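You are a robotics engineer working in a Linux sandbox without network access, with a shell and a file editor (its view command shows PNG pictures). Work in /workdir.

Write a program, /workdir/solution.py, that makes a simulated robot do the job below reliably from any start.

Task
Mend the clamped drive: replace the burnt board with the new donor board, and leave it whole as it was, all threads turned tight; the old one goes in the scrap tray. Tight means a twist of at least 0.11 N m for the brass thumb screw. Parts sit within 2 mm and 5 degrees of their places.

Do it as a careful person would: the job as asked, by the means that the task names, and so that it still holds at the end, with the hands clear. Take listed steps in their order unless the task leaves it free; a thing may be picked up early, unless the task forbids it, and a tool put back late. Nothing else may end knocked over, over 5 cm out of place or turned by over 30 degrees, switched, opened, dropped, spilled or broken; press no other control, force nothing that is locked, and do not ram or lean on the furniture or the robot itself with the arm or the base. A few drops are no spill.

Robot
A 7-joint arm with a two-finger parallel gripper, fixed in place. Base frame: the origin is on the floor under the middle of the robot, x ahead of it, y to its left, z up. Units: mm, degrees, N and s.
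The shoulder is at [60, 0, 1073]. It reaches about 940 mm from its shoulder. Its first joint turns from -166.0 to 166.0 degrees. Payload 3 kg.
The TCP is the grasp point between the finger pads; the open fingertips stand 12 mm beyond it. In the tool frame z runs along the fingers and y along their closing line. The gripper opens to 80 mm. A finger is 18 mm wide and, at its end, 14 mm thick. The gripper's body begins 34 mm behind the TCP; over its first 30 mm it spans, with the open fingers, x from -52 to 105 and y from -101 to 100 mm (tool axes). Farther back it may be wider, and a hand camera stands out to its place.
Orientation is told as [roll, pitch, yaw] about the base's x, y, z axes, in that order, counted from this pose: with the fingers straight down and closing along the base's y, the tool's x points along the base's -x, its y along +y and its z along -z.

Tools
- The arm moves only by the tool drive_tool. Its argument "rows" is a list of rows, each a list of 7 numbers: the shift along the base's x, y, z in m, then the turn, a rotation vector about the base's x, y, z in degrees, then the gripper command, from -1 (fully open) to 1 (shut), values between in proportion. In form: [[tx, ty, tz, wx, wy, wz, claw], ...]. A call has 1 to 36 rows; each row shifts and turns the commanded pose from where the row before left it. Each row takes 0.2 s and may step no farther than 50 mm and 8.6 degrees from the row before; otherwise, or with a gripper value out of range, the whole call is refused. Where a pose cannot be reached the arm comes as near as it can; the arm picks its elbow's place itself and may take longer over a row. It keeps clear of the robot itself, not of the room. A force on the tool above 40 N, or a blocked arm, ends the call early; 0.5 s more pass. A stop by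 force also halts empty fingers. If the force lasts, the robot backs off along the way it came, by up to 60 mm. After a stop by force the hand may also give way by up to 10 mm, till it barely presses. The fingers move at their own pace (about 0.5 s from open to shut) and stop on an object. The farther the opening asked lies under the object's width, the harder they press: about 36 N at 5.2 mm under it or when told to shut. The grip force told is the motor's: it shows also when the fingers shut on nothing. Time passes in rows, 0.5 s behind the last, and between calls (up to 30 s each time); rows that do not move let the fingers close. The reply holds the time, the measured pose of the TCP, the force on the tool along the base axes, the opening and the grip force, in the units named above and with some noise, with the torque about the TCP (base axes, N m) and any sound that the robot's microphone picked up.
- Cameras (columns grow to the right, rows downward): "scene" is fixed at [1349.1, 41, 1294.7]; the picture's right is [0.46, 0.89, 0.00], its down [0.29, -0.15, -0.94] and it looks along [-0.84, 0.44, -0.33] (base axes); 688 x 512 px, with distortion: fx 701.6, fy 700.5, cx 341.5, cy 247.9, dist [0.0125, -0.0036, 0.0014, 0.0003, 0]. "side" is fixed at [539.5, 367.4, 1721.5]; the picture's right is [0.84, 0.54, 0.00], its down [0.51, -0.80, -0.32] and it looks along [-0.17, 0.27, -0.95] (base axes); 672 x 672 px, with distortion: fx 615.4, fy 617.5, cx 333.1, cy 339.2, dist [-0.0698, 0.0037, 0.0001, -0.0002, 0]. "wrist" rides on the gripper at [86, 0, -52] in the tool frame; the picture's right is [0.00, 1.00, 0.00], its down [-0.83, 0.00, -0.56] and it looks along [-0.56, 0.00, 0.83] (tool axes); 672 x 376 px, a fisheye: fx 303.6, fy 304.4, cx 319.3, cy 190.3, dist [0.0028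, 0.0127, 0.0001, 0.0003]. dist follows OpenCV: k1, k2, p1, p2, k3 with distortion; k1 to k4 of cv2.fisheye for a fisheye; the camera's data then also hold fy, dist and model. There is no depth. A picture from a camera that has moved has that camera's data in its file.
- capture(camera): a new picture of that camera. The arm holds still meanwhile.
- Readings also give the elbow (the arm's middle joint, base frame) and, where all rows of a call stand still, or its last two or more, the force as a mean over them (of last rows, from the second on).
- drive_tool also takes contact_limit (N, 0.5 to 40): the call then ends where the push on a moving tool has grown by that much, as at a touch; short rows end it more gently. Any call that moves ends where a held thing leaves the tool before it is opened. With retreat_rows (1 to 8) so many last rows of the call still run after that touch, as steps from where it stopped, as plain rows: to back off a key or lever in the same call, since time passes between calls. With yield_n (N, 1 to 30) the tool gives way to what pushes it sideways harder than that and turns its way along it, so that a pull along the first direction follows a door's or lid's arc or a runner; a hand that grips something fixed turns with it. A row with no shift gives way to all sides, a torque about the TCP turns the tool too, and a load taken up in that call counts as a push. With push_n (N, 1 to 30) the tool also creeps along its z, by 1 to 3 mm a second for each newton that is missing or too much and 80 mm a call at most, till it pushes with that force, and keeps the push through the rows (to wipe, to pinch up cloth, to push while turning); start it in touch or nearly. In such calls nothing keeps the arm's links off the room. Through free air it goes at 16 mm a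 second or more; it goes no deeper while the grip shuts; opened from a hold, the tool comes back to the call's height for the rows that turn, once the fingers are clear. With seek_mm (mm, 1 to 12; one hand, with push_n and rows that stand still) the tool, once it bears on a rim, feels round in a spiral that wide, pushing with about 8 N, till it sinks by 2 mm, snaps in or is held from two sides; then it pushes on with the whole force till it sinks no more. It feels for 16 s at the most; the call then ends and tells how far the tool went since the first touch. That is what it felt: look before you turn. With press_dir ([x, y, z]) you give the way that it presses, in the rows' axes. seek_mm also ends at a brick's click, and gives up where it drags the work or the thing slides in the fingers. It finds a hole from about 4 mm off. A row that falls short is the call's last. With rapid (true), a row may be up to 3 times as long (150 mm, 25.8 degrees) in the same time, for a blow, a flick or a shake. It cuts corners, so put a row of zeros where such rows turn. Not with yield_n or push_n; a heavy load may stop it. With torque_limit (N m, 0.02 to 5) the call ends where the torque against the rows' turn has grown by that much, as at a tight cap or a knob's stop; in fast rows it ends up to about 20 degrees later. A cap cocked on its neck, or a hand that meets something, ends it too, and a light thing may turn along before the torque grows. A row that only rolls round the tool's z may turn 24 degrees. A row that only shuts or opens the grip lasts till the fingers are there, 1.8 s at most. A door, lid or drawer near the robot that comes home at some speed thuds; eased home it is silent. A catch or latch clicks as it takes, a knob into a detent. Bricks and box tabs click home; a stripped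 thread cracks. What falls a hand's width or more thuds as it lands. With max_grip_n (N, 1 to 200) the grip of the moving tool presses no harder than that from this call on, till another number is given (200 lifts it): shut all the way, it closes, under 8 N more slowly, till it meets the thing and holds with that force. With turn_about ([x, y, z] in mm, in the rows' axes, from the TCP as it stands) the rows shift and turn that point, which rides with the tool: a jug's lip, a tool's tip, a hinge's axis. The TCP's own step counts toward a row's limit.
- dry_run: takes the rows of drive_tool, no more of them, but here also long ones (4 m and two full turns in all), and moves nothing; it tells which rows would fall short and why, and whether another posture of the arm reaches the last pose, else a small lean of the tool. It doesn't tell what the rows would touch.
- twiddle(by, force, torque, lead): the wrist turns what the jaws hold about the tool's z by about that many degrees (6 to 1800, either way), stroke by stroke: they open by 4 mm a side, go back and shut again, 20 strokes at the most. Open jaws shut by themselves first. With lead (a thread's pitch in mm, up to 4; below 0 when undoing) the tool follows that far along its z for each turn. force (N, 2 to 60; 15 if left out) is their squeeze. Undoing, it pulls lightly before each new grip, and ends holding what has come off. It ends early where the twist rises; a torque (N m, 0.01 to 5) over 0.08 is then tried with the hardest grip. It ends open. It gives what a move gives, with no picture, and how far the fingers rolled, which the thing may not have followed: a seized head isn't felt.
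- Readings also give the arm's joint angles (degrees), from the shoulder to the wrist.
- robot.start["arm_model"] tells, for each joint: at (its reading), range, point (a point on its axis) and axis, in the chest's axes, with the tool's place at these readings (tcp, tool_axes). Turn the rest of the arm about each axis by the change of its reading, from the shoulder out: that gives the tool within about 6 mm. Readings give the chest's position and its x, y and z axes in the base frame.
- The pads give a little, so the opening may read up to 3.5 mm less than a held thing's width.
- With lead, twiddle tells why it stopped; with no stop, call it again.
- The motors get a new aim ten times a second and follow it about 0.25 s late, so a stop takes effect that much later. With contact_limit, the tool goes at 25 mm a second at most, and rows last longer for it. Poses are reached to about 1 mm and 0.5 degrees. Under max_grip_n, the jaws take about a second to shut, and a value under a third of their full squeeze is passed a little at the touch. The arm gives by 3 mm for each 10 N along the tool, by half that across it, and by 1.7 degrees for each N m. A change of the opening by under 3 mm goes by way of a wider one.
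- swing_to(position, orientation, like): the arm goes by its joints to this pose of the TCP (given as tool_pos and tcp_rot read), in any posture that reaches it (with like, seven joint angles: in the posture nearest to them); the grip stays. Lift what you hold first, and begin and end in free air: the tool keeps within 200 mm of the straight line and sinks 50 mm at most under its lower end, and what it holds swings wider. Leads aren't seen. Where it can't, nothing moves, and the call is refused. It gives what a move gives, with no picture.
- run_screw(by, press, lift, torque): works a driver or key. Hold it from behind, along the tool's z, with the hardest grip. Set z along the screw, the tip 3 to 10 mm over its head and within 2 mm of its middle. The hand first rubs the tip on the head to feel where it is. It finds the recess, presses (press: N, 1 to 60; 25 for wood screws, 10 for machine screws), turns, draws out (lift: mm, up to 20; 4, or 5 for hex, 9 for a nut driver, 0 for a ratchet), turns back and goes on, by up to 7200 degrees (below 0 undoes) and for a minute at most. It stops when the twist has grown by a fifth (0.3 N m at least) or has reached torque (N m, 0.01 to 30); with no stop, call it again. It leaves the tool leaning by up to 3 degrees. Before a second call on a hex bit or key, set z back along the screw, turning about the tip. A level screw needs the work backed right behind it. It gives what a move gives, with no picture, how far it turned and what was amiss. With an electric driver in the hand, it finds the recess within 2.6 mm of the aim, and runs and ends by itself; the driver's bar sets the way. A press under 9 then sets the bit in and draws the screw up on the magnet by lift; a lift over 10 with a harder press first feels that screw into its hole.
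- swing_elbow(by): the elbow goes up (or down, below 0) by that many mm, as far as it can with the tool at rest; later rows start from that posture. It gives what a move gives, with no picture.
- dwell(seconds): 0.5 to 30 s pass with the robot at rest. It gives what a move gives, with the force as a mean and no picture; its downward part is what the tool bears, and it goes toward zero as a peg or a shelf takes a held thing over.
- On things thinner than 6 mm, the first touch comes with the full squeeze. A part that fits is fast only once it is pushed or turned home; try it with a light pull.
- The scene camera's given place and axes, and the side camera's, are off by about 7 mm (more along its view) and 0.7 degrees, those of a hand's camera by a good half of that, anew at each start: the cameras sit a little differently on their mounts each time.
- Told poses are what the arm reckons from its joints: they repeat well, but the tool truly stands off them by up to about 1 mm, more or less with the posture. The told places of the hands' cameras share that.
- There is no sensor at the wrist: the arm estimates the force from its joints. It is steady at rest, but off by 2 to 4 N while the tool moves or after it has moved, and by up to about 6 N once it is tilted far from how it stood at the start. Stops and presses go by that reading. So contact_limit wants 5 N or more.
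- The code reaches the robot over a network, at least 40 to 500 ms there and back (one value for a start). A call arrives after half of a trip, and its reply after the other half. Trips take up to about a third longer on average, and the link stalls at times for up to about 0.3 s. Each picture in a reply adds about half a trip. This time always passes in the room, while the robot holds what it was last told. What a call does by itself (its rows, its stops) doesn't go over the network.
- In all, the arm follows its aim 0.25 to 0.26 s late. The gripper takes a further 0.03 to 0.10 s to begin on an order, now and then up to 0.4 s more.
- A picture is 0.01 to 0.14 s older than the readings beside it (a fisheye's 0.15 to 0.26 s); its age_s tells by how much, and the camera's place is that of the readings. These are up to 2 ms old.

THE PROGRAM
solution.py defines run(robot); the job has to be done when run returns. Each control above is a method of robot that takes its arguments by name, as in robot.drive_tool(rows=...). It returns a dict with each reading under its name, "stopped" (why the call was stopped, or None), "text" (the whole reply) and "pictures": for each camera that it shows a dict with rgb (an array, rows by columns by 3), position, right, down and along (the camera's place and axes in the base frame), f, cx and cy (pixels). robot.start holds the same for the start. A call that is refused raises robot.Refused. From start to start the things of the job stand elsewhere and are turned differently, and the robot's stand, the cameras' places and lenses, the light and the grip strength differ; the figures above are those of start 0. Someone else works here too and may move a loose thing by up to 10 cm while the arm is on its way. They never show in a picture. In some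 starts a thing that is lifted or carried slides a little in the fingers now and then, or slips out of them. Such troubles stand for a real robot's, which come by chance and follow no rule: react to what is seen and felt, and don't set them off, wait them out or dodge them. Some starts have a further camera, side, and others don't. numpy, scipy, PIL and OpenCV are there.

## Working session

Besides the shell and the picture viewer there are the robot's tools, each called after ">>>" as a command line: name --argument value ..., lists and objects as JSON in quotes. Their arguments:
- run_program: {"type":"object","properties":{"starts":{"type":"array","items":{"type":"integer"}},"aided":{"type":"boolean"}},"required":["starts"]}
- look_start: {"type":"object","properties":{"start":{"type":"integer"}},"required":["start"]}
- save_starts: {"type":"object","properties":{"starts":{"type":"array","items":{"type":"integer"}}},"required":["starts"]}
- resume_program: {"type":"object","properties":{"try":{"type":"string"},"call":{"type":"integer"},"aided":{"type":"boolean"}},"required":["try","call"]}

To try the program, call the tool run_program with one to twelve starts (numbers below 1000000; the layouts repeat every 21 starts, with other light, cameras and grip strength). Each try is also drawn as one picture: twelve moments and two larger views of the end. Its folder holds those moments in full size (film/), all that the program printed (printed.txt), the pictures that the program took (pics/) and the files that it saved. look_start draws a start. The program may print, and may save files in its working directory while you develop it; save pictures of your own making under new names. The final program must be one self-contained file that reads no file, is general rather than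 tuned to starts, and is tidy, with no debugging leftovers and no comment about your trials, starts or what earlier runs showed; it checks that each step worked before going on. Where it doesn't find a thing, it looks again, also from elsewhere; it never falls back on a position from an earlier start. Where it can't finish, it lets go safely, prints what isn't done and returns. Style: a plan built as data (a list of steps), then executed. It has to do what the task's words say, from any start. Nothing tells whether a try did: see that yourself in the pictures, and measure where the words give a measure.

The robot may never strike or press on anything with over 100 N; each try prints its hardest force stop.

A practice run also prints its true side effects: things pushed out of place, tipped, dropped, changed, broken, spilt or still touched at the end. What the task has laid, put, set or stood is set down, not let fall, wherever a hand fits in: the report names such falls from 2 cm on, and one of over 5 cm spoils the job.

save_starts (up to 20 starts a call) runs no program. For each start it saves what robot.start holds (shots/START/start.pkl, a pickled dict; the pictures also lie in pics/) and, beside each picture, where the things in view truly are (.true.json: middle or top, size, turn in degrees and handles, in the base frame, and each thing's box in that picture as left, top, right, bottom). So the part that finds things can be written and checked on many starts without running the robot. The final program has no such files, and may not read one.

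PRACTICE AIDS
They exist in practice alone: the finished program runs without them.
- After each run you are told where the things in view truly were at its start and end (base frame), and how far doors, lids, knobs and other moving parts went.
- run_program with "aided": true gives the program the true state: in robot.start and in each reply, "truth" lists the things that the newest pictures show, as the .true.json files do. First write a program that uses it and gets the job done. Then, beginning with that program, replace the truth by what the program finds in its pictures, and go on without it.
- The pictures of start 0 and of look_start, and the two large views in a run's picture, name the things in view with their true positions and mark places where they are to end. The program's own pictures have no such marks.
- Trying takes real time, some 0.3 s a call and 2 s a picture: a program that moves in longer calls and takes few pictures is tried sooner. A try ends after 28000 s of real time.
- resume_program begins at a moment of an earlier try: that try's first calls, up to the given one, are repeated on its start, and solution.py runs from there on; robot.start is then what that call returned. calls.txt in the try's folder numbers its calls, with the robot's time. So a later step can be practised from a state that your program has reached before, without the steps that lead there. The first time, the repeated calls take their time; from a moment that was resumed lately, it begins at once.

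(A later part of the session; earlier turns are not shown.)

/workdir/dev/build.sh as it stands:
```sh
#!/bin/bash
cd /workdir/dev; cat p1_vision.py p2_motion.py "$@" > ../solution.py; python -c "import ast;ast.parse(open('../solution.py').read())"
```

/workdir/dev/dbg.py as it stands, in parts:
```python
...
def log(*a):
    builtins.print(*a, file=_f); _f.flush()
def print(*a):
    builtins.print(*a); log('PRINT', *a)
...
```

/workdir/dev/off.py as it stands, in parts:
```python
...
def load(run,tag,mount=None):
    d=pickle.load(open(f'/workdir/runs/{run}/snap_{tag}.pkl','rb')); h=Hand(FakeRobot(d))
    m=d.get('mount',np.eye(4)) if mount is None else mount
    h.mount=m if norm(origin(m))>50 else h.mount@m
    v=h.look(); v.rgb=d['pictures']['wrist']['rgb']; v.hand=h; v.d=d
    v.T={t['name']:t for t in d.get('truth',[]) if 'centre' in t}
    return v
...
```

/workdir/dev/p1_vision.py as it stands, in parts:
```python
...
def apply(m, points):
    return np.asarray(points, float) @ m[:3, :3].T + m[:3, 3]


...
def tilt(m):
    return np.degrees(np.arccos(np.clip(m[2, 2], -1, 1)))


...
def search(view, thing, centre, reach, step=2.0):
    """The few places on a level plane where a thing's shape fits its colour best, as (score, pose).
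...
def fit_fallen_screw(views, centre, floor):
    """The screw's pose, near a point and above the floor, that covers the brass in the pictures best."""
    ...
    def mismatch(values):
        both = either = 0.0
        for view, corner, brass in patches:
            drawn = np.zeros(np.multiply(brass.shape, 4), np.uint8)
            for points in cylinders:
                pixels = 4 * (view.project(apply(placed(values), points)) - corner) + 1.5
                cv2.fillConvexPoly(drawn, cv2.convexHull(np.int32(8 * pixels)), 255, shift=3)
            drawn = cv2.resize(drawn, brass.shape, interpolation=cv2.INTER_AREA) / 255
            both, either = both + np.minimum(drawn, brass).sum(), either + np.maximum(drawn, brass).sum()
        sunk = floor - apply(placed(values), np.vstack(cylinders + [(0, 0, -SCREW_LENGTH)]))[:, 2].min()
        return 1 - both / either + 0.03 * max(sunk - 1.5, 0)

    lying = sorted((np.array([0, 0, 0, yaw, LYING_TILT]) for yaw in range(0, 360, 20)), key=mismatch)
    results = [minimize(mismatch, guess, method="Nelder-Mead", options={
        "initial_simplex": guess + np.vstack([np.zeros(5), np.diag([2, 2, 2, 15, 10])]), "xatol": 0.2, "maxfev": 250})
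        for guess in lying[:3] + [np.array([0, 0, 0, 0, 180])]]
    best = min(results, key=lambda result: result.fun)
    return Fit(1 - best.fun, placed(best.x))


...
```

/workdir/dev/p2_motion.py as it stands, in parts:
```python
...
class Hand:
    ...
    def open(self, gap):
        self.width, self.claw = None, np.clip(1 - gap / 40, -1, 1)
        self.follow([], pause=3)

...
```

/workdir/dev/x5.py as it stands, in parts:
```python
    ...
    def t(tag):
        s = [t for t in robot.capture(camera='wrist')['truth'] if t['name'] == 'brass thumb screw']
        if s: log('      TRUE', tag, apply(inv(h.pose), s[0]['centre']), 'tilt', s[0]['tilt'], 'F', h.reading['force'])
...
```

```bash
cd /workdir/dev; sed -n 515,700p p2_motion.py; cat dbg.py; cat inject.py; cat x5.py; cat brief.sh
```

```text
            self.hand.move(foot @ pose((19, 0, SCREW_LENGTH - 2.5)), pace=15)

    def right_screw(self):
        """Swings the held screw upright between the pads, by leaning its tip on the drive's near side."""
        lean = np.arctan2(-self.hold[0, 2], self.hold[2, 2])
        pivot = apply(self.hold, (0, 0, -HEAD_LENGTH / 2))
        to_tip, to_shoulder = SCREW_LENGTH - HEAD_LENGTH / 2, SHOULDER - HEAD_LENGTH / 2
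        edge = level(apply(self.seat, (DRIVE_MIDDLE, 0, DRIVE_TOP)), self.yaw) @ pose((-DRIVE_HALF_WIDTH, 0, 0))

        first = min(lean, np.radians(66))    # the hand leans by the rest, so that the tip points below level

        def hand_at(part, push):
            cos, sin = np.cos(part * first), np.sin(part * first)
            reach = max(TIP_RADIUS * cos + to_tip * sin, NECK_RADIUS * cos + to_shoulder * sin)
            height = to_tip * cos - 9
            return edge @ pose((push - reach, 0, height), (0, part * np.degrees(lean - first), 0)) @ pose(-pivot)

        self.travel(hand_at(1, -6))
        self.hand.feel(hand_at(1, 3))
        push = origin(inv(edge) @ self.hand.pose)[0] - origin(inv(edge) @ hand_at(1, 0))[0]
        self.hand.grip(SCREW_WIDTH, LIGHT_SQUEEZE)
        self.hand.follow([hand_at(part, part * push) for part in np.linspace(1, 0, 32)], contact_limit=20)
        self.hand.move(hand_at(0, -4), pace=2)
        self.hand.grip(SCREW_WIDTH, FULL_SQUEEZE)
        self.hold = pose(pivot) @ up(HEAD_LENGTH / 2)

    # ------------------------------------------------------------ turning the screw

    def reach_round_screw(self, raised, yaw):
        """Brings the open fingers to both sides of the screw's head in the drive."""
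        grasp = self.screw_in_drive(self.seat, raised + FINGERTIP - SCREW_BITE)
        self.hand.move(level(origin(grasp), yaw), pace=6)

    def twiddle(self, raised, by, calls, **how):
        """Turns the screw in the drive, centring the hand anew for each call; tells why it stopped, if it did."""
        for _ in range(calls):
            self.reach_round_screw(raised, heading(self.hand.pose))
            stopped, rolled = self.hand.twiddle(by, **how)
            if stopped:
                return stopped
            raised = np.clip(raised - PITCH * rolled / 360, 0, THREAD_DEPTH)
        return ""

    def lifts_out(self):
        """Tries the gripped screw with a light pull."""
        before = self.hand.pose[2, 3]
        self.hand.rise(4, pace=0.7, contact_limit=5)
        return self.hand.pose[2, 3] > before + 2

    def undo_screw(self, raised):
        """Takes the screw out of the drive; one that stands high may be loose already."""
        self.held = None
        if raised > THREAD_DEPTH - 0.8:
            self.reach_round_screw(THREAD_DEPTH, self.yaw)
            self.hand.grip(SCREW_WIDTH, FULL_SQUEEZE)
            if not self.lifts_out():
                self.hand.open(SCREW_WIDTH + 12)
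        if not self.hand.width:
            self.twiddle(raised, -720, 3, force=40)
        if not self.hand.width:
            raise Trouble("the screw doesn't come off")
        self.held, self.hold = SCREW, up(SCREW_BITE - FINGERTIP)
        self.hand.grip(SCREW_WIDTH, FULL_SQUEEZE)

    def park_screw(self):
        if not self.holding:
            raised = self.screw_height()
            if raised is None:
                self.take_screw()
            else:
                self.undo_screw(raised)
        if self.bring(REST, self.screw_in_rest, (24, 9)) > 2.5:
            self.back_off("the screw's tip misses the hole of its rest")
        self.release()

    def screw_is_parked(self):
        return self.parked_screw() is not None

    def start_screw(self):
        """Sets the held screw into its thread, gives it a first part turn and tries it with a light pull."""
        if self.bring(DRIVE, lambda seat: self.screw_in_drive(seat, THREAD_DEPTH), (12, 6)) > 1.2:
            self.back_off("the screw's tip misses its thread")
        start, self.held = self.hand.pose, None
        self.hand.follow([up(-0.8) @ spun(start, origin(start @ self.hold), -turn) for turn in range(0, 121, 6)])
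        if self.lifts_out():
            self.held = SCREW
            self.back_off("the screw's thread hasn't caught")
        self.hand.open(SCREW_WIDTH + 12)

    def refit_screw(self):
        raised = None if self.holding else self.screw_height()
        if raised is None:
            if not self.holding:
                self.take_screw()
            self.start_screw()
            raised = THREAD_DEPTH
        self.twiddle(raised, 720, 3, force=20, torque=1.2 * TIGHT)

    def tighten_screw(self):
        """Turns till the twist is well over tight; since that is only roughly felt, then till the pads slip."""
        self.held = None
        self.ready(SCREW_WIDTH + 16)
        if "torque asked for" not in self.twiddle(0.0, 360, 3, force=60, torque=1.5 * TIGHT):
            raise Trouble("the screw doesn't come up tight")
        for _ in range(2):
            self.reach_round_screw(0.0, self.yaw + 45)
            self.hand.grip(SCREW_WIDTH, FULL_SQUEEZE)
            self.hand.move(spun(self.hand.aim, origin(self.hand.aim), -90), pace=6)
            self.hand.open(SCREW_WIDTH + 12)

    def screw_is_home(self):
        raised = self.screw_height()
        return raised is not None and raised < 0.8

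    # ------------------------------------------------------------ ending

    def withdraw(self):
        """Sets down whatever is still held, and takes the hand up and away from the work."""
        if self.holding:
            self.set_down()
        if DRIVE.name in self.where:
            self.ready()
            self.travel(lookout(self.seat, OVERVIEW, self.yaw))


# ---------------------------------------------------------------- the plan

# A step without a check of its own checks its work as it goes. Each is tried till its check holds.
Step = namedtuple("Step", "aim action check tries")
PLAN = [
    Step("find the drive", Job.find_drive, None, 2),
    Step("measure the drive's place", Job.measure_drive, None, 3),
    Step("undo the thumb screw and stand it in its rest", Job.park_screw, Job.screw_is_parked, 12),
    Step("lay the burnt board in the scrap tray", Job.scrap_board, Job.board_is_scrapped, 10),
    Step("seat the donor board on the drive", Job.seat_donor, Job.donor_is_seated, 10),
    Step("turn the thumb screw in", Job.refit_screw, Job.screw_is_home, 12),
    Step("tighten the thumb screw", Job.tighten_screw, Job.screw_is_home, 3),
]


def carry_out(job, step):
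    for _ in range(step.tries):
        try:
            step.action(job)
            if step.check is None or step.check(job):
                return True
            print(f"Trying to {step.aim}: the check fails.")
        except (Trouble, job.robot.Refused) as trouble:
            print(f"Trying to {step.aim}: {trouble}.")
    return False


def run(robot):
    job = Job(robot)
    left = list(PLAN)
    while left and carry_out(job, left[0]):
        left.pop(0)
    try:
        job.withdraw()
    except (Trouble, robot.Refused) as trouble:
        print(f"Trying to take the hand away: {trouble}.")
    print("Not done: " + "; ".join(step.aim for step in left) + "." if left else "The drive is mended.")


# ================================================================ development logging
import builtins, pickle, time, traceback, sys
_f = open('log.txt', 'w')
def log(*a):
    builtins.print(*a, file=_f); _f.flush()
def print(*a):
    builtins.print(*a); log('PRINT', *a)
np.set_printoptions(precision=2, suppress=True, linewidth=200)
_T = {}; _n = [0, 0]
_N = {'thumb screw': 'brass thumb screw', 'drive': None}
_DZ = {'burnt board': -2.9, 'donor board': -2.9, 'thumb screw': 12, 'screw rest': -1, 'scrap tray': 10}
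def _upd(l):
    for t in l.get('truth', []) or []:
        if 'centre' in t and t['name'] in ('burnt board', 'donor board', 'brass thumb screw', 'screw rest', 'scrap tray', 'board rest'):
            _T[t['name']] = t
def _tr(name):
    t = _T.get(_N.get(name, name))
    return '' if not t else 'true %s y%.0f t%.0f' % (t['centre'], t['yaw'], t['tilt'])
def _ps(name, m):
    return '%s y%.1f t%.1f' % (apply(m, (0, 0, -_DZ.get(name, 0))), heading(m), tilt(m))
def _who():
    return '<'.join(f.name for f in traceback.extract_stack()[::-1] if not f.name.startswith(('_', '<')) and f.name not in ('follow', 'run', 'carry_out', 'call', 'move', 'travel') and 'solution' in f.filename)[:60]
_call = Hand.call
def _c(self, control, **args):
    _n[0] += 1
    try:
        return _call(self, control, **args)
    finally:
        l = self.reading; _upd(l)
        log('%3d' % _n[0], control[:5], _who(), 't%.0f' % l['clock'], l['tool_pos'], l['tcp_rot'], 'g', l['finger_gap'], 'F', l['force'], 'Mz', l['moment'][2], (l['stopped'] or '')[:70], l.get('fingers rolled', ''))
Hand.call = _c
_look = Hand.look
def _l(self):
    cap = self.robot.capture; got = {}
    class R:
        def capture(s, **k):
            got.update(cap(**k)); return got
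    r = self.robot; self.robot = R()
    try: v = _look(self)
    finally: self.robot = r
    _n[0] += 1; _n[1] += 1; _upd(got)
    pickle.dump({**self.reading, **got, 'mount': self.mount}, open('snap_%03d.pkl' % _n[0], 'wb'))
    log('%3d' % _n[0], 'LOOK', _who())
    return v
Hand.look = _l
_jl = Job.look_from
def _j(self, spot):
    _jl(self, spot)
    if self.holding: log('      HOLD', self.held.name, self.hold_seen, 'q%.2f' % _q[0], origin(self.hold), Rotation.from_matrix(self.hold[:3, :3]).as_euler('ZYX', degrees=True), 'at', _ps(self.held.name, self.hand.pose @ self.hold), _tr(self.held.name))
Job.look_from = _j
_bf = best_fit; _q = [0]
def best_fit(*a):
    r = _bf(*a); _q[0] = r.quality; return r
_sees = Job.sees
def _s(self, thing):
    t0 = time.process_time(); r = _sees(self, thing)
    log('      SEES', thing.name, r, 'q%.2f' % _q[0], _ps(thing.name, self.where[thing.name]) if r else '', _tr(thing.name), '%.1fs' % (time.process_time() - t0))
    return r
Job.sees = _s
def _wrap(name, show):
    f = getattr(Job, name)
    def _w(self, *a, **k):
        r = f(self, *a, **k); log('      ' + name.upper(), show(self, r)); return r
    setattr(Job, name, _w)
_wrap('mark_drive', lambda s, r: origin(r) - origin(s.seat))
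_wrap('bring', lambda s, r: '%.2f %s' % (r, _tr(s.held.name)))
_wrap('screw_height', lambda s, r: '%s %s' % (r, _tr('thumb screw')))
_wrap('parked_screw', lambda s, r: '%s %s' % (r if r is None else _ps('thumb screw', r), _tr('thumb screw')))
_ff = fit_fallen_screw
def fit_fallen_screw(views, centre, floor):
    r = _ff(views, centre, floor); log('      FALLEN', len(views), centre, 'q%.2f' % r.quality, _ps('thumb screw', r.pose), 'axis %.0f' % bearing(r.pose[:3, 2]), _tr('thumb screw')); return r
_co = carry_out
def carry_out(job, step):
    log('=====', step.aim); r = _co(job, step)
    if step.aim.startswith('measure'): log('      MOUNT', origin(job.hand.mount), Rotation.from_matrix(job.hand.mount[:3, :3]).as_euler('xyz', degrees=True), 'seat', _ps('', job.seat))
    return r


# practice only: lets go part of the way through a carry
import zlib
_mv = Hand.move; _done = {}; _rng = [None]; _job = [None]
DROPS = {'thumb screw': 2, 'burnt board': 1, 'donor board': 1}
_init = Job.__init__
def _i(self, robot):
    _init(self, robot); _job[0] = self
    _rng[0] = np.random.default_rng(zlib.crc32(robot.start['pictures']['wrist']['rgb'].tobytes()))
Job.__init__ = _i
def _m(self, goal, pace=35.0, **limits):
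    job = _job[0]
    names = [f.name for f in traceback.extract_stack()]
    step = 'refit' if 'refit_screw' in names else 'other'
    if job.holding and 'bring' in names and apart(goal, self.aim) > 120 and job.held.name in DROPS and (job.held.name, step) not in _done:
        _done[job.held.name, step] = 1
        part = _rng[0].uniform(0.05, 0.95); n = int(apart(goal, self.aim) / 25) + 1
        a = self.aim; mid = between(a, goal, 1.0)
        mid[:3, :3] = a[:3, :3]
        k = max(1, int(round(part * n)))
        d = (origin(mid) - origin(a)) / n / 1000
        wide = float(1 - (self.width + 12) / 40)
        rows = [[*map(float, d), 0.0, 0.0, 0.0, 1.0 if i < k - 1 else wide] for i in range(min(n, k + 1))] + [[0.0] * 6 + [wide]] * 2
        self.width = None; self.claw = wide
        log('      INJECT', job.held.name, '%.2f' % part)
        self.call('drive_tool', rows=rows)
        raise Trouble('injected slip')
    return _mv(self, goal, pace, **limits)
Hand.move = _m

def run(robot):
    job = Job(robot); h = job.hand; rng = np.random.default_rng(int(robot.start['tool_pos'][0]))
    carry_out(job, PLAN[0]); carry_out(job, PLAN[1]); job.undo_screw(job.screw_height())
    def t(tag):
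        s = [t for t in robot.capture(camera='wrist')['truth'] if t['name'] == 'brass thumb screw']
        if s: log('      TRUE', tag, apply(inv(h.pose), s[0]['centre']), 'tilt', s[0]['tilt'], 'F', h.reading['force'])
    fol = h.follow
    def follow(path, pause=1, **lim):
        if lim.get('contact_limit') != 20: return fol(path, pause, **lim)
        t('begin'); log('      HOLD0', apply(job.hold, (0, 0, -12)), tilt(job.hold))
        for k in range(0, len(path), 8):
            fol(path[k:k + 8], pause, **lim); t('k%d' % k)
    h.follow = follow
    for cycle in range(7):
        if job.holding:
            if cycle % 2: job.put_aside()
            else:
                job.travel(job.free_place() @ level((10, 0, 25), rng.uniform(-60, 60)) @ pose(turn=(rng.uniform(-8, 8), rng.uniform(0, 12), 0))); job.release()
        log('CYCLE', cycle)
        for _ in range(5):
            try:
                job.take_screw(); job.look_from(up(12) @ job.screw_in_drive(job.seat, 12) @ inv(job.hold)); t('end'); break
            except Trouble as e: log('PRINT', e)
#!/bin/bash
grep -E "$2" /workdir/runs/$1/log.txt | grep -v "^ *[0-9]* \(drive\|LOOK\)" | sed 's/^ *//; s/thumb screw/S/; s/burnt board/B/; s/donor board/D/; s/Trying to [^:]*://; s/  */ /g' | cut -c1-${3:-150}
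```

```bash
cd /workdir/dev; cp p1_vision.py bak3_p1.py; cp p2_motion.py bak3_p2.py; ./build.sh; wc -l ../solution.py
```

```text
1162 ../solution.py
```

>>> run_program --starts '[28,29,30,31]'

```text
start 28: the program ran to its end; ended at 444 s after 143 calls; force stops 0; side effects: none; picture: runs/034_start28/film.png
truly, at the start (base frame, mm): donor board middle [195.0, 606.0, 770.0], turned -15.0 degrees; brass thumb screw middle [397.0, 633.0, 795.0], turned 0.0 degrees; burnt board middle [395.0, 635.0, 790.0], turned 0.0 degrees; scrap tray top [527.0, 540.0, 756.0], turned 0.0 degrees; screw rest middle [330.0, 490.0, 759.0], turned 0.0 degrees; scrap tray middle [527.0, 540.0, 763.0], turned 0.0 degrees; board rest middle [195.0, 606.0, 759.0], turned -15.0 degrees; yellow cloth middle [683.0, 565.0, 768.0], its own corners [[764.0, 545.0, 757.0], [705.0, 510.0, 751.0], [618.0, 481.0, 757.0], [687.0, 695.0, 751.0]], 35% lying open
truly, at the end (base frame, mm): donor board middle [395.0, 635.0, 790.0], turned 0.0 degrees; brass thumb screw middle [397.0, 633.0, 795.0], turned -39.0 degrees; burnt board middle [519.0, 540.0, 760.0], turned 0.0 degrees; scrap tray top [527.0, 540.0, 756.0], turned 0.0 degrees; screw rest middle [330.0, 490.0, 759.0], turned 0.0 degrees; scrap tray middle [527.0, 540.0, 763.0], turned 0.0 degrees; board rest middle [195.0, 606.0, 759.0], turned -15.0 degrees; yellow cloth middle [683.0, 565.0, 768.0], its own corners [[764.0, 545.0, 757.0], [705.0, 510.0, 751.0], [618.0, 481.0, 757.0], [687.0, 695.0, 751.0]], 35% lying open
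The drive is mended.

start 29: the program ran to its end; ended at 422 s after 137 calls; force stops 0; side effects: none; picture: runs/034_start29/film.png
truly, at the start (base frame, mm): donor board middle [206.0, 565.0, 770.0], turned 29.0 degrees; brass thumb screw middle [397.0, 633.0, 795.0], turned 0.0 degrees; burnt board middle [395.0, 635.0, 790.0], turned 0.0 degrees; scrap tray top [527.0, 540.0, 756.0], turned 0.0 degrees; board rest middle [206.0, 565.0, 759.0], turned 29.0 degrees; screw rest middle [330.0, 490.0, 759.0], turned 0.0 degrees; blue corner bumper middle [-70.0, 506.0, 758.0], turned 4.0 degrees; blue corner bumper middle [-120.0, 500.0, 758.0], turned 95.0 degrees; ribbed case lid middle [5.0, 635.0, 758.0], turned 12.0 degrees; blue corner bumper middle [-170.0, 506.0, 758.0], turned -84.0 degrees
truly, at the end (base frame, mm): donor board middle [395.0, 635.0, 790.0], turned 0.0 degrees; brass thumb screw middle [397.0, 633.0, 795.0], turned -43.0 degrees; burnt board middle [519.0, 541.0, 760.0], turned 0.0 degrees; scrap tray top [527.0, 540.0, 756.0], turned 0.0 degrees; screw rest middle [330.0, 490.0, 759.0], turned 0.0 degrees; scrap tray middle [527.0, 540.0, 763.0], turned 0.0 degrees; board rest middle [206.0, 565.0, 759.0], turned 29.0 degrees; yellow cloth middle [683.0, 565.0, 768.0], its own corners [[764.0, 545.0, 757.0], [705.0, 510.0, 751.0], [618.0, 481.0, 757.0], [687.0, 695.0, 751.0]], 35% lying open
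The drive is mended.

start 30: the program ran to its end; ended at 487 s after 142 calls; force stops 0; side effects: none; picture: runs/034_start30/film.png
truly, at the start (base frame, mm): donor board middle [318.0, 504.0, 770.0], turned -13.0 degrees; brass thumb screw middle [497.0, 633.0, 795.0], turned 0.0 degrees; burnt board middle [495.0, 635.0, 790.0], turned 0.0 degrees; scrap tray top [627.0, 540.0, 756.0], turned 0.0 degrees
truly, at the end (base frame, mm): donor board middle [495.0, 635.0, 790.0], turned 0.0 degrees; brass thumb screw middle [497.0, 633.0, 795.0], turned -43.0 degrees; burnt board middle [620.0, 540.0, 760.0], turned 0.0 degrees; scrap tray top [627.0, 540.0, 756.0], turned 0.0 degrees; screw rest middle [431.0, 490.0, 759.0], turned 0.0 degrees; scrap tray middle [627.0, 540.0, 763.0], turned 0.0 degrees; board rest middle [318.0, 504.0, 759.0], turned -13.0 degrees; yellow cloth middle [783.0, 564.0, 768.0], its own corners [[865.0, 545.0, 757.0], [806.0, 509.0, 751.0], [718.0, 481.0, 757.0], [787.0, 695.0, 751.0]], 35% lying open
The drive is mended.

start 31: the program ran to its end; ended at 448 s after 139 calls; force stops 0; side effects: none; picture: runs/034_start31/film.png
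truly, at the start (base frame, mm): donor board middle [242.0, 519.0, 770.0], turned -9.0 degrees; brass thumb screw middle [447.0, 633.0, 795.0], turned 0.0 degrees; burnt board middle [445.0, 635.0, 790.0], turned 0.0 degrees; scrap tray top [577.0, 540.0, 756.0], turned 0.0 degrees; blue corner bumper middle [-20.0, 506.0, 758.0], turned 4.0 degrees; blue corner bumper middle [-70.0, 500.0, 758.0], turned 95.0 degrees; blue corner bumper middle [-120.0, 506.0, 758.0], turned -84.0 degrees; ribbed case lid middle [55.0, 635.0, 758.0], turned 12.0 degrees; lower case half middle [-95.0, 620.0, 758.0], turned 0.0 degrees; green bridge board middle [-242.0, 615.0, 770.0], turned 0.0 degrees; board rest middle [242.0, 519.0, 759.0], turned -9.0 degrees; parts board middle [-243.0, 635.0, 761.0], turned 0.0 degrees; small bare drive middle [-243.0, 685.0, 770.0], turned 0.0 degrees
truly, at the end (base frame, mm): donor board middle [445.0, 635.0, 790.0], turned 0.0 degrees; brass thumb screw middle [447.0, 633.0, 795.0], turned -45.0 degrees; burnt board middle [570.0, 540.0, 760.0], turned 0.0 degrees; scrap tray top [577.0, 540.0, 756.0], turned 0.0 degrees; screw rest middle [380.0, 490.0, 759.0], turned 0.0 degrees; scrap tray middle [577.0, 540.0, 763.0], turned 0.0 degrees; board rest middle [242.0, 519.0, 759.0], turned -9.0 degrees; yellow cloth middle [733.0, 564.0, 768.0], its own corners [[815.0, 545.0, 757.0], [756.0, 509.0, 751.0], [668.0, 481.0, 757.0], [737.0, 695.0, 751.0]], 35% lying open; leaflet middle [368.0, 933.0, 883.0], turned 3.0 degrees
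The drive is mended.
```

View /workdir/runs/034_start30/film.png

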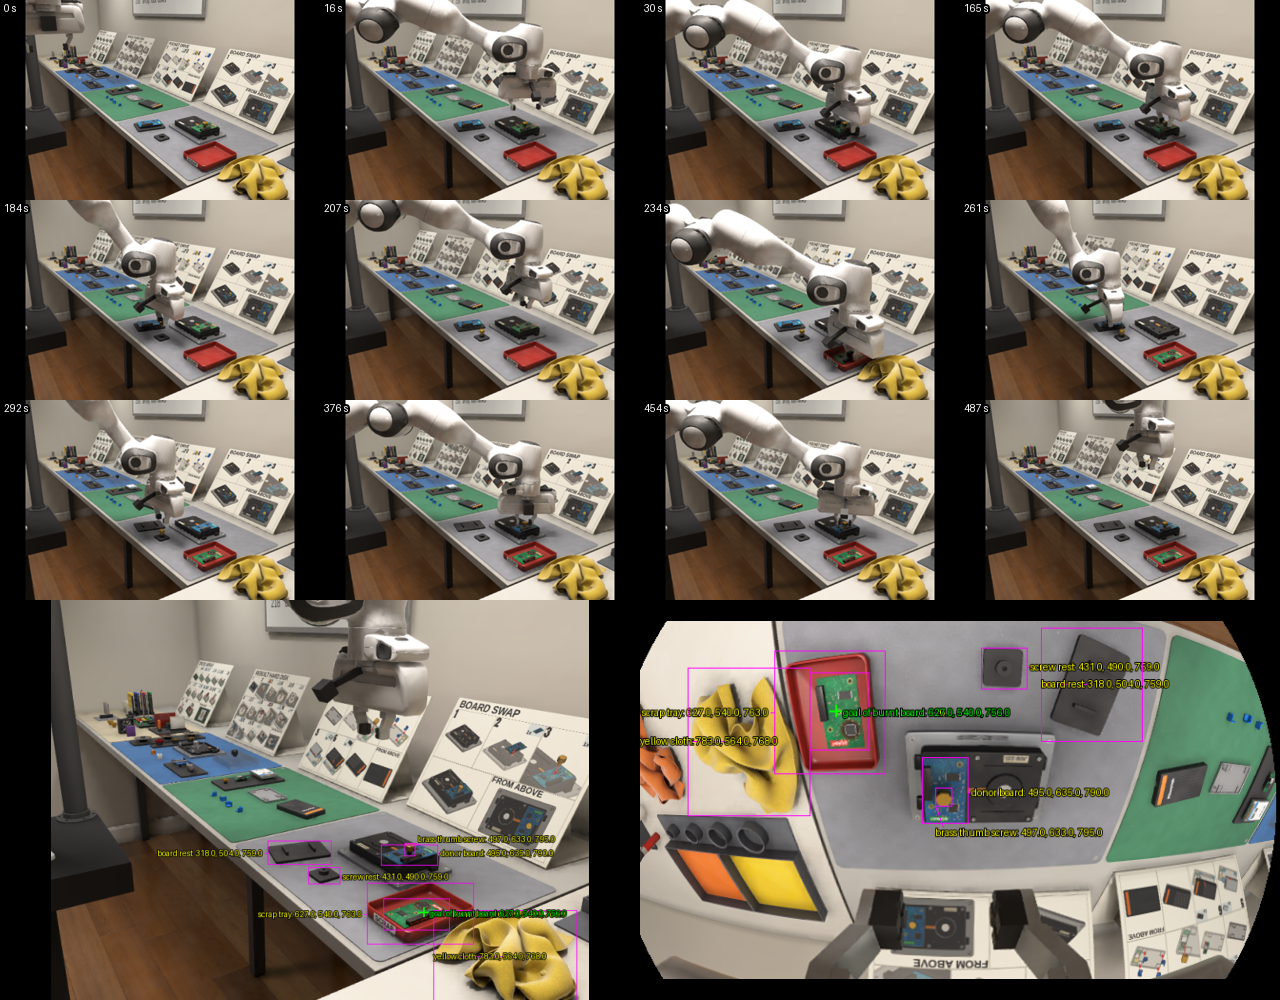

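```bash
cd /workdir/dev; ./brief.sh 033_start24 'CYCLE|FALLEN|TRUE end|HOLD |PRINT' 170; cat off.py mont.py
```

```text
CYCLE 0
FALLEN 3 [477.66 543.96 761.71] q0.86 [477.31 543.46 765.04] y29.8 t174.0 axis 30 true [478.0, 544.0, 764.0] y99 t180
PRINT the S had to be moved to a free place first
FALLEN 3 [464.44 565.26 760.45] q0.86 [464.12 565.09 764.64] y22.2 t172.4 axis 22 true [465.0, 565.0, 764.0] y-21 t180
PRINT the S had to be pushed over first
FALLEN 3 [464.68 584.43 763.75] q0.93 [464.74 589.83 759.8 ] y-89.5 t62.4 axis -90 true [465.0, 590.0, 759.0] y10 t64
HOLD S True q0.86 [-1.48 0.22 -1.93] [ 0. -0.54 -0.13] at [447.08 682.06 818.17] y89.7 t0.6 true [447.0, 682.0, 818.0] y20 t1
TRUE end [ -1.43 0.27 -14.1 ] tilt 1 F [-0.6, 0.7, -2.4]
CYCLE 1
FALLEN 3 [464.14 564.95 776.47] q0.94 [464.57 564.52 777.87] y109.0 t167.7 axis 109 true [465.0, 565.0, 764.0] y20 t0
PRINT the S had to be pushed over first
FALLEN 3 [464.62 564.94 774.79] q0.93 [464.66 566.91 764.63] y-99.8 t9.9 axis -100 true [465.0, 565.0, 764.0] y20 t0
PRINT it slipped out of the fingers
FALLEN 3 [348.54 607.09 765.15] q0.89 [346.15 603.62 761.56] y57.7 t80.1 axis 58 true [346.0, 603.0, 761.0] y-35 t83
HOLD S True q0.81 [-3.29 0.24 -6.49] [ 0.02 -7.57 -0.26] at [447.11 681.39 817.41] y90.0 t7.6 true [447.0, 681.0, 818.0] y160 t9
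TRUE end [ -2.1 0.3 -17.8] tilt 9 F [1.7, 0.8, -1.9]
CYCLE 2
FALLEN 3 [497.79 557.73 760.67] q0.87 [498.32 556.62 765.59] y102.5 t167.0 axis 103 true [499.0, 558.0, 764.0] y-73 t180
PRINT the S had to be moved to a free place first
FALLEN 3 [464.4 565.18 761.19] q0.87 [464.17 564.22 765.23] y82.0 t168.0 axis 82 true [465.0, 565.0, 764.0] y5 t180
PRINT the S had to be pushed over first
FALLEN 3 [465.65 585.01 763.89] q0.94 [466.44 590.19 759. ] y-98.3 t63.0 axis -98 true [467.0, 590.0, 759.0] y-11 t64
HOLD S False q0.75 [ 0.45 0.11 -1.86] [0. 0. 0.] at [446.77 683.7 818.54] y89.6 t0.2 true [447.0, 682.0, 818.0] y-7 t7
TRUE end [ -1.25 -0.13 -13.4 ] tilt 7 F [-0.6, 0.1, -1.9]
CYCLE 3
FALLEN 3 [671.69 542.97 757. ] q0.46 [670.89 550.17 775.33] y-78.5 t154.6 axis -78 true [470.0, 530.0, 764.0] y24 t180
FALLEN 3 [ 97.03 712.42 763.86] q0.37 [ 97.79 704.59 764.74] y102.2 t104.6 axis 102 true [470.0, 530.0, 764.0] y24 t180
FALLEN 3 [102.04 689.73 775.81] q0.30 [102.05 684.78 764.97] y102.5 t97.6 axis 103 true [470.0, 530.0, 764.0] y24 t180
FALLEN 3 [406.15 684.28 783.48] q0.33 [409.26 687.06 778.37] y161.1 t92.6 axis 161 true [424.0, 581.0, 764.0] y28 t180
FALLEN 3 [671.3 542.55 757. ] q0.46 [670.23 551.18 770.02] y-75.9 t150.1 axis -76 true [424.0, 581.0, 764.0] y28 t180
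FALLEN 3 [671.36 544.15 757. ] q0.74 [681.6 523.36 835.53] y-169.6 t131.4 axis -170 true [424.0, 581.0, 764.0] y28 t180
PRINT the fingers shut to 0 mm on a thing of 18 mm
FALLEN 3 [423.02 580.49 760.57] q0.86 [422.97 579.87 764.91] y82.8 t168.9 axis 83 true [424.0, 581.0, 764.0] y28 t180
PRINT it slipped out of the fingers
FALLEN 3 [453.33 570.65 760.31] q0.86 [452.27 569.95 764.18] y63.7 t165.2 axis 64 true [453.0, 571.0, 764.0] y96 t180
PRINT the S had to be pushed over first
FALLEN 3 [453.82 588.33 761.74] q0.90 [453.98 592.21 762.36] y-92.3 t97.2 axis -92 true [454.0, 592.0, 761.0] y178 t90
HOLD S False q0.52 [ 0.6 0.13 -1.47] [0. 0. 0.] at [446.59 683.08 818.33] y90.0 t0.1 true [447.0, 684.0, 824.0] y-108 t60
TRUE end [ 1.51 -0.29 -7.8 ] tilt 60 F [-0.1, 0.4, -0.7]
CYCLE 4
FALLEN 3 [482.26 563.2 761.32] q0.86 [481.77 563.19 764.61] y34.5 t172.8 axis 35 true [483.0, 563.0, 764.0] y165 t180
PRINT the S had to be pushed over first
FALLEN 3 [483.29 582.7 763.87] q0.94 [483.45 588.41 758.4 ] y-92.2 t63.0 axis -92 true [484.0, 588.0, 759.0] y-176 t64
HOLD S False q0.58 [ 0.15 -0.44 -1.35] [0. 0. 0.] at [447.38 683.3 818.65] y89.7 t0.3 true [447.0, 683.0, 821.0] y-170 t10
TRUE end [ -0.16 -0.06 -11. ] tilt 10 F [-0.6, -0.1, -1.3]
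CYCLE 5
FALLEN 3 [672.91 543.65 757. ] q0.52 [661.61 540.52 781.08] y105.0 t36.6 axis 105 true [463.0, 532.0, 764.0] y161 t180
FALLEN 3 [ 96.79 711.85 765.41] q0.37 [ 97.97 704.75 765.7 ] y100.4 t103.6 axis 100 true [463.0, 532.0, 764.0] y161 t180
FALLEN 3 [406.45 684.48 784.06] q0.34 [409.71 686.29 778.36] y164.8 t102.6 axis 165 true [463.0, 532.0, 764.0] y161 t180
FALLEN 3 [462.43 531.32 761.57] q0.85 [462.13 531.98 765.06] y10.7 t179.4 axis -169 true [463.0, 532.0, 764.0] y161 t180
PRINT the S had to be moved to a free place first
FALLEN 3 [464.28 564.87 762.15] q0.86 [463.73 564.01 765.93] y63.3 t169.5 axis 63 true [465.0, 565.0, 764.0] y-120 t180
PRINT the S had to be pushed over first
FALLEN 3 [464.96 584.88 763.82] q0.93 [464.44 590.06 758.94] y-85.2 t62.7 axis -85 true [465.0, 589.0, 759.0] y140 t64
HOLD S True q0.79 [-2.7 0.2 -1.88] [ 0. -5.23 -0.11] at [445.9 681.69 817.97] y90.3 t5.2 true [446.0, 681.0, 818.0] y114 t6
TRUE end [ -2.3 0.09 -13.8 ] tilt 6 F [0.9, 0.8, -2.7]
CYCLE 6
FALLEN 3 [484.61 546.77 759.67] q0.85 [484.67 546.6 765.64] y8.2 t178.3 axis 8 true [485.0, 547.0, 764.0] y-5 t180
PRINT the S had to be moved to a free place first
FALLEN 3 [464.56 565.64 760.81] q0.88 [465.18 564.79 765.21] y100.5 t170.7 axis 101 true [466.0, 565.0, 764.0] y-104 t180
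PRINT the S had to be pushed over first
FALLEN 3 [463.75 588.08 762.16] q0.94 [463.68 593.36 759.13] y-87.6 t62.8 axis -88 true [464.0, 593.0, 759.0] y128 t64
HOLD S False q0.75 [-0.12 -0.05 -2.3 ] [0. 0. 0.] at [447.5 682.58 818.7 ] y89.5 t0.2 true [448.0, 681.0, 819.0] y107 t3
TRUE end [ -1.7 -0.56 -14. ] tilt 3 F [0.0, 0.7, -2.3]
import pickle,glob,os,sys,time
exec(open('/workdir/dev/p1_vision.py').read()); exec(open('/workdir/dev/p2_motion.py').read())
from mont import mont
np.set_printoptions(precision=2,suppress=True,linewidth=160)
class FakeRobot:
    def __init__(s,d): s.start=d
    def capture(s,camera): return s.start
def load(run,tag,mount=None):
    d=pickle.load(open(f'/workdir/runs/{run}/snap_{tag}.pkl','rb')); h=Hand(FakeRobot(d))
    m=d.get('mount',np.eye(4)) if mount is None else mount
    h.mount=m if norm(origin(m))>50 else h.mount@m
    v=h.look(); v.rgb=d['pictures']['wrist']['rgb']; v.hand=h; v.d=d
    v.T={t['name']:t for t in d.get('truth',[]) if 'centre' in t}
    return v
def draw(v,items,scale=2,crop=None,gain=1.0):
    im=cv2.resize(np.clip(v.layers['rgb'][:,:,::-1]*gain,0,255).astype(np.uint8),None,fx=scale,fy=scale,interpolation=cv2.INTER_CUBIC); allp=[]
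    for model,at in items:
        for m in gather(v,model,at,3):
            if not len(m.points): continue
            px=v.project(apply(at,m.points)); e=misses(v,m,at); allp.append(px)
            for p,ee,w in zip(px,e,m.weights):
                cv2.circle(im,tuple(np.round((p+0.5)*scale-0.5).astype(int)),1,(255,255,255) if abs(ee)<1.3 and w>0.15 else (255,0,255),-1)
    if crop is not None:
        c=((np.concatenate(allp).min(0)+np.concatenate(allp).max(0))/2*scale).astype(int); h=np.array(crop)*scale//2
        im=cv2.copyMakeBorder(im,h[1],h[1],h[0],h[0],0)[c[1]:c[1]+2*h[1],c[0]:c[0]+2*h[0]]
    return im
RUNS=sorted(os.path.basename(r) for r in glob.glob('/workdir/runs/01[01]_*'))
import sys,pickle,cv2,numpy as np
def load(f):
    if f.endswith('.pkl'):
        d=pickle.load(open(f,'rb')); return list(d['pictures'].values())[0]['rgb'][:,:,::-1].copy()
    return cv2.imread(f)
def mont(files,out,cols=2,scale=1.4,crop=None):
    ims=[]
    for f in files:
        im=load(f) if isinstance(f,str) else f
        if crop: im=im[crop[1]:crop[3],crop[0]:crop[2]]
        im=cv2.resize(im,None,fx=scale,fy=scale,interpolation=cv2.INTER_CUBIC)
        if isinstance(f,str): cv2.putText(im,f.split('/')[-1],(5,16),0,0.5,(0,255,255),1)
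        ims.append(im)
    h=max(i.shape[0] for i in ims);w=max(i.shape[1] for i in ims)
    rows=(len(ims)+cols-1)//cols
    W=np.zeros((rows*h,cols*w,3),np.uint8)
    for k,i in enumerate(ims): W[k//cols*h:k//cols*h+i.shape[0],k%cols*w:k%cols*w+i.shape[1]]=i
    cv2.imwrite(out,W)
if __name__=='__main__':
    mont(sys.argv[4:],sys.argv[1],int(sys.argv[2]),float(sys.argv[3]))
```

```bash
cd /workdir/dev; tail -n 30 t22.py t23.py; grep -l FALLEN ../runs/*/log.txt | xargs grep -c FALLEN; nproc
```

```text
==> t22.py <==
exec(open('/workdir/dev/off.py').read())
seat=level((394.82,634.77,787.4),-0.1)
ims=[]
for tag in ('010','006','008','004'):
    v=load('015_start0',tag)
    im=cv2.resize(np.clip(v.layers['rgb'][:,:,::-1]*1.3,0,255).astype(np.uint8),None,fx=2,fy=2,interpolation=cv2.INTER_CUBIC)
    for y in (-50.8,50.8):
        for z in (-5.6,-30):
            for x in np.arange(-120,31,10):
                p=v.project(apply(seat,(x,y,z))); cv2.circle(im,tuple(np.round((p+0.5)*2-0.5).astype(int)),1,(0,255,255),-1)
    ims.append(im[:, 200:1100] if tag!='004' else im[:,200:1100])
mont(ims[:3],'/workdir/pics/m.png',2,0.8)

==> t23.py <==
exec(open('/workdir/dev/off.py').read())
ims=[]
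for s,name in ((21,'burnt board'),(22,'donor board'),(24,'burnt board'),(25,'burnt board')):
    run=f'023_start{s}'; L=open(f'/workdir/runs/{run}/log.txt').read().split('\n')
    i=[k for k,l in enumerate(L) if 'INJECT '+name in l][0]
    tags=[int(l.split()[0]) for l in L[i:] if ' LOOK ' in l]
    v=load(run,'%03d'%tags[-1]); print(run,tags[-1],v.T[name])
    ims.append(np.clip(v.layers['rgb'][:,:,::-1]*1.2,0,255).astype(np.uint8)[:,100:572])
mont(ims,'/workdir/pics/m.png',2,1.1)
../runs/023_start21/log.txt:6
../runs/023_start22/log.txt:5
../runs/023_start23/log.txt:8
../runs/023_start24/log.txt:2
../runs/030_start21/log.txt:6
../runs/030_start22/log.txt:6
../runs/030_start24/log.txt:6
../runs/030_start25/log.txt:2
../runs/031_start21/log.txt:6
../runs/031_start22/log.txt:6
../runs/031_start24/log.txt:1
../runs/031_start27/log.txt:2
../runs/032_start21/log.txt:1
../runs/032_start22/log.txt:2
../runs/032_start24/log.txt:9
../runs/032_start27/log.txt:6
../runs/033_start24/log.txt:29
2
```

```bash
cd /workdir/dev; cat > t24.py <<'EOF'
exec(open('/workdir/dev/off.py').read())
import re
def cases(runs):
    for run in runs:
        L=open(f'/workdir/runs/{run}/log.txt').read().split('\n'); looks=[]
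        for l in L:
            if ' LOOK ' in l: looks.append(int(l.split()[0]))
            m=re.search(r'FALLEN (\d) \[([^\]]*)\] q([\d.]+) \[([^\]]*)\] y\S+ t(\S+) axis (\S+) true \[([^\]]*)\] y(\S+) t(\S+)',l)
            if m and m[1]=='3':
                yield run,looks[-3:],np.array(m[2].split(),float),float(m[3]),np.array(m[7].split(','),float),float(m[9])
if __name__=='__main__':
  for run,tags,lead,q0,true,tt in cases(sys.argv[1:]):
    views=[load(run,'%03d'%t) for t in tags]
    t0=time.process_time(); f=fit_fallen_screw(views,lead,752.0); c=apply(f.pose,(0,0,-12))
    print(run[:3]+run[9:],tags[0],'q%.2f>%.2f'%(q0,f.quality),'err %.1f'%norm(c-true),'z%.0f'%true[2],'t %.0f/%.0f'%(tilt(f.pose),tt),'lead %.0f'%norm(apply(f.pose,(0,0,-6.5))-lead),'%.1fs'%(time.process_time()-t0))
EOF
python - <<'EOF'
import re
s=open('/workdir/dev/p1_vision.py').read()
s=s.replace('''        return 1 - both / either + 0.03 * max(sunk - 1.5, 0)
''','''        return 1 - both / either + 0.03 * max(sunk - 1.5, 0) + 0.002 * max(-sunk, 0)
''')
s=s.replace('''for guess in lying[:3] + [np.array([0, 0, 0, 0, 180])]]''','''for guess in lying[:3] + [np.array([0, 0, 0, 0, 180]), np.array([0, 0, -5, 0, 0])]]''')
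open('/workdir/dev/p1_vision.py','w').write(s)
EOF
(python t24.py 033_start24 032_start24 032_start27 > /tmp/a.txt &  python t24.py 030_start21 030_start22 030_start24 031_start21 031_start22 031_start27 032_start22 > /tmp/b.txt; wait); cat /tmp/a.txt /tmp/b.txt
```

```text
03324 41 q0.86>0.86 err 1.2 z764 t 173/180 lead 2 0.6s
03324 68 q0.86>0.87 err 1.6 z764 t 167/180 lead 1 0.6s
03324 87 q0.93>0.93 err 0.5 z759 t 62/64 lead 2 0.6s
03324 129 q0.94>0.92 err 2.9 z764 t 15/0 lead 7 0.7s
03324 148 q0.93>0.92 err 2.5 z764 t 12/0 lead 5 0.6s
03324 173 q0.89>0.89 err 0.7 z761 t 80/83 lead 3 0.6s
03324 213 q0.87>0.87 err 1.7 z764 t 169/180 lead 1 0.6s
03324 242 q0.87>0.87 err 1.6 z764 t 167/180 lead 1 0.6s
03324 261 q0.94>0.94 err 0.6 z759 t 64/64 lead 3 0.6s
03324 303 q0.46>0.44 err 201.9 z764 t 30/180 lead 16 0.5s
03324 309 q0.37>0.37 err 411.6 z764 t 110/180 lead 3 0.5s
03324 315 q0.30>0.30 err 399.0 z764 t 107/180 lead 14 0.7s
03324 329 q0.33>0.31 err 109.4 z764 t 104/180 lead 20 0.7s
03324 335 q0.46>0.46 err 249.6 z764 t 33/180 lead 12 0.5s
03324 343 q0.74>0.64 err 258.3 z764 t 30/180 lead 52 0.7s
03324 362 q0.86>0.86 err 1.9 z764 t 168/180 lead 1 0.5s
03324 386 q0.86>0.87 err 1.1 z764 t 170/180 lead 1 0.5s
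03324 405 q0.90>0.90 err 1.4 z761 t 97/90 lead 2 0.5s
03324 443 q0.86>0.86 err 1.4 z764 t 175/180 lead 2 0.5s
03324 462 q0.94>0.94 err 0.9 z759 t 64/64 lead 3 0.4s
03324 504 q0.52>0.48 err 201.0 z764 t 31/180 lead 26 0.5s
03324 510 q0.37>0.36 err 408.0 z764 t 124/180 lead 6 0.7s
03324 516 q0.34>0.32 err 163.4 z764 t 109/180 lead 11 0.5s
03324 524 q0.85>0.85 err 1.2 z764 t 178/180 lead 2 0.6s
03324 551 q0.86>0.86 err 2.0 z764 t 167/180 lead 2 0.6s
03324 570 q0.93>0.93 err 1.2 z759 t 63/64 lead 2 0.6s
03324 609 q0.85>0.88 err 2.0 z764 t 167/180 lead 0 0.5s
03324 636 q0.88>0.86 err 2.1 z764 t 171/180 lead 1 0.6s
03324 655 q0.94>0.94 err 0.5 z759 t 62/64 lead 1 0.5s
03224 44 q0.92>0.92 err 1.7 z762 t 34/39 lead 5 0.6s
03224 303 q0.89>0.88 err 1.7 z761 t 89/90 lead 6 0.6s
03224 359 q0.90>0.90 err 1.1 z759 t 67/64 lead 1 0.6s
03224 417 q0.86>0.86 err 1.9 z764 t 168/180 lead 1 0.6s
03224 448 q0.87>0.87 err 2.2 z764 t 169/180 lead 3 0.6s
03224 471 q0.92>0.92 err 1.5 z759 t 62/64 lead 1 0.6s
03224 528 q0.92>0.92 err 1.4 z759 t 66/64 lead 2 0.6s
03224 556 q0.89>0.89 err 1.0 z761 t 95/90 lead 1 0.5s
03224 584 q0.92>0.92 err 0.9 z759 t 68/64 lead 1 0.5s
03227 191 q0.90>0.90 err 1.6 z761 t 83/90 lead 2 0.6s
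03227 222 q0.87>0.87 err 1.7 z761 t 95/90 lead 5 0.6s
03227 279 q0.92>0.92 err 1.6 z759 t 67/64 lead 1 0.5s
03227 338 q0.85>0.85 err 2.3 z764 t 171/180 lead 2 0.5s
03227 369 q0.86>0.83 err 3.5 z764 t 177/180 lead 1 0.5s
03227 392 q0.91>0.91 err 1.4 z760 t 72/70 lead 1 0.4s
03021 43 q0.89>0.89 err 0.6 z761 t 92/90 lead 2 0.6s
03021 66 q0.89>0.89 err 1.2 z761 t 93/90 lead 3 0.6s
03021 89 q0.89>0.89 err 1.0 z761 t 93/90 lead 4 0.6s
03021 112 q0.89>0.89 err 0.8 z761 t 92/90 lead 3 0.6s
03021 135 q0.89>0.89 err 0.8 z761 t 92/90 lead 4 0.6s
03021 158 q0.89>0.89 err 0.8 z761 t 91/90 lead 3 0.7s
03022 43 q0.88>0.88 err 2.8 z766 t 178/156 lead 1 0.5s
03022 66 q0.89>0.89 err 2.2 z766 t 171/156 lead 1 0.7s
03022 89 q0.89>0.88 err 3.5 z766 t 178/155 lead 0 0.6s
03022 112 q0.89>0.90 err 0.9 z766 t 161/156 lead 1 0.6s
03022 135 q0.90>0.88 err 2.6 z766 t 176/155 lead 1 0.6s
03022 158 q0.89>0.87 err 3.1 z766 t 175/155 lead 0 0.6s
03024 43 q0.91>0.91 err 0.4 z759 t 72/64 lead 2 0.6s
03024 98 q0.90>0.88 err 0.9 z772 t 58/58 lead 1 0.5s
03024 152 q0.91>0.88 err 1.0 z772 t 63/61 lead 1 0.5s
03024 206 q0.91>0.89 err 0.5 z773 t 64/64 lead 1 0.5s
03024 261 q0.91>0.88 err 0.7 z773 t 71/70 lead 2 0.5s
03024 315 q0.91>0.88 err 0.6 z774 t 75/73 lead 2 0.6s
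03121 43 q0.89>0.89 err 1.3 z761 t 93/90 lead 1 0.5s
03121 77 q0.89>0.89 err 1.3 z761 t 92/90 lead 3 0.5s
03121 111 q0.88>0.88 err 1.1 z761 t 94/90 lead 2 0.6s
03121 145 q0.89>0.89 err 1.3 z761 t 93/90 lead 3 0.6s
03121 179 q0.89>0.89 err 1.1 z761 t 93/90 lead 3 0.5s
03121 213 q0.89>0.89 err 1.2 z761 t 93/90 lead 4 0.6s
03122 43 q0.89>0.90 err 1.4 z766 t 163/154 lead 1 0.7s
03122 80 q0.90>0.90 err 1.2 z766 t 158/154 lead 1 0.7s
03122 111 q0.85>0.85 err 1.4 z764 t 177/180 lead 2 0.6s
03122 134 q0.86>0.86 err 1.4 z764 t 170/180 lead 0 0.6s
03122 157 q0.88>0.88 err 1.3 z764 t 169/180 lead 1 0.6s
03122 180 q0.86>0.85 err 1.2 z764 t 171/180 lead 2 0.5s
03127 55 q0.89>0.89 err 1.5 z761 t 84/90 lead 3 0.5s
03127 84 q0.86>0.86 err 1.0 z761 t 88/90 lead 3 0.5s
03222 43 q0.91>0.91 err 1.2 z759 t 72/64 lead 3 0.6s
03222 75 q0.93>0.93 err 1.1 z759 t 66/65 lead 2 0.7s
```

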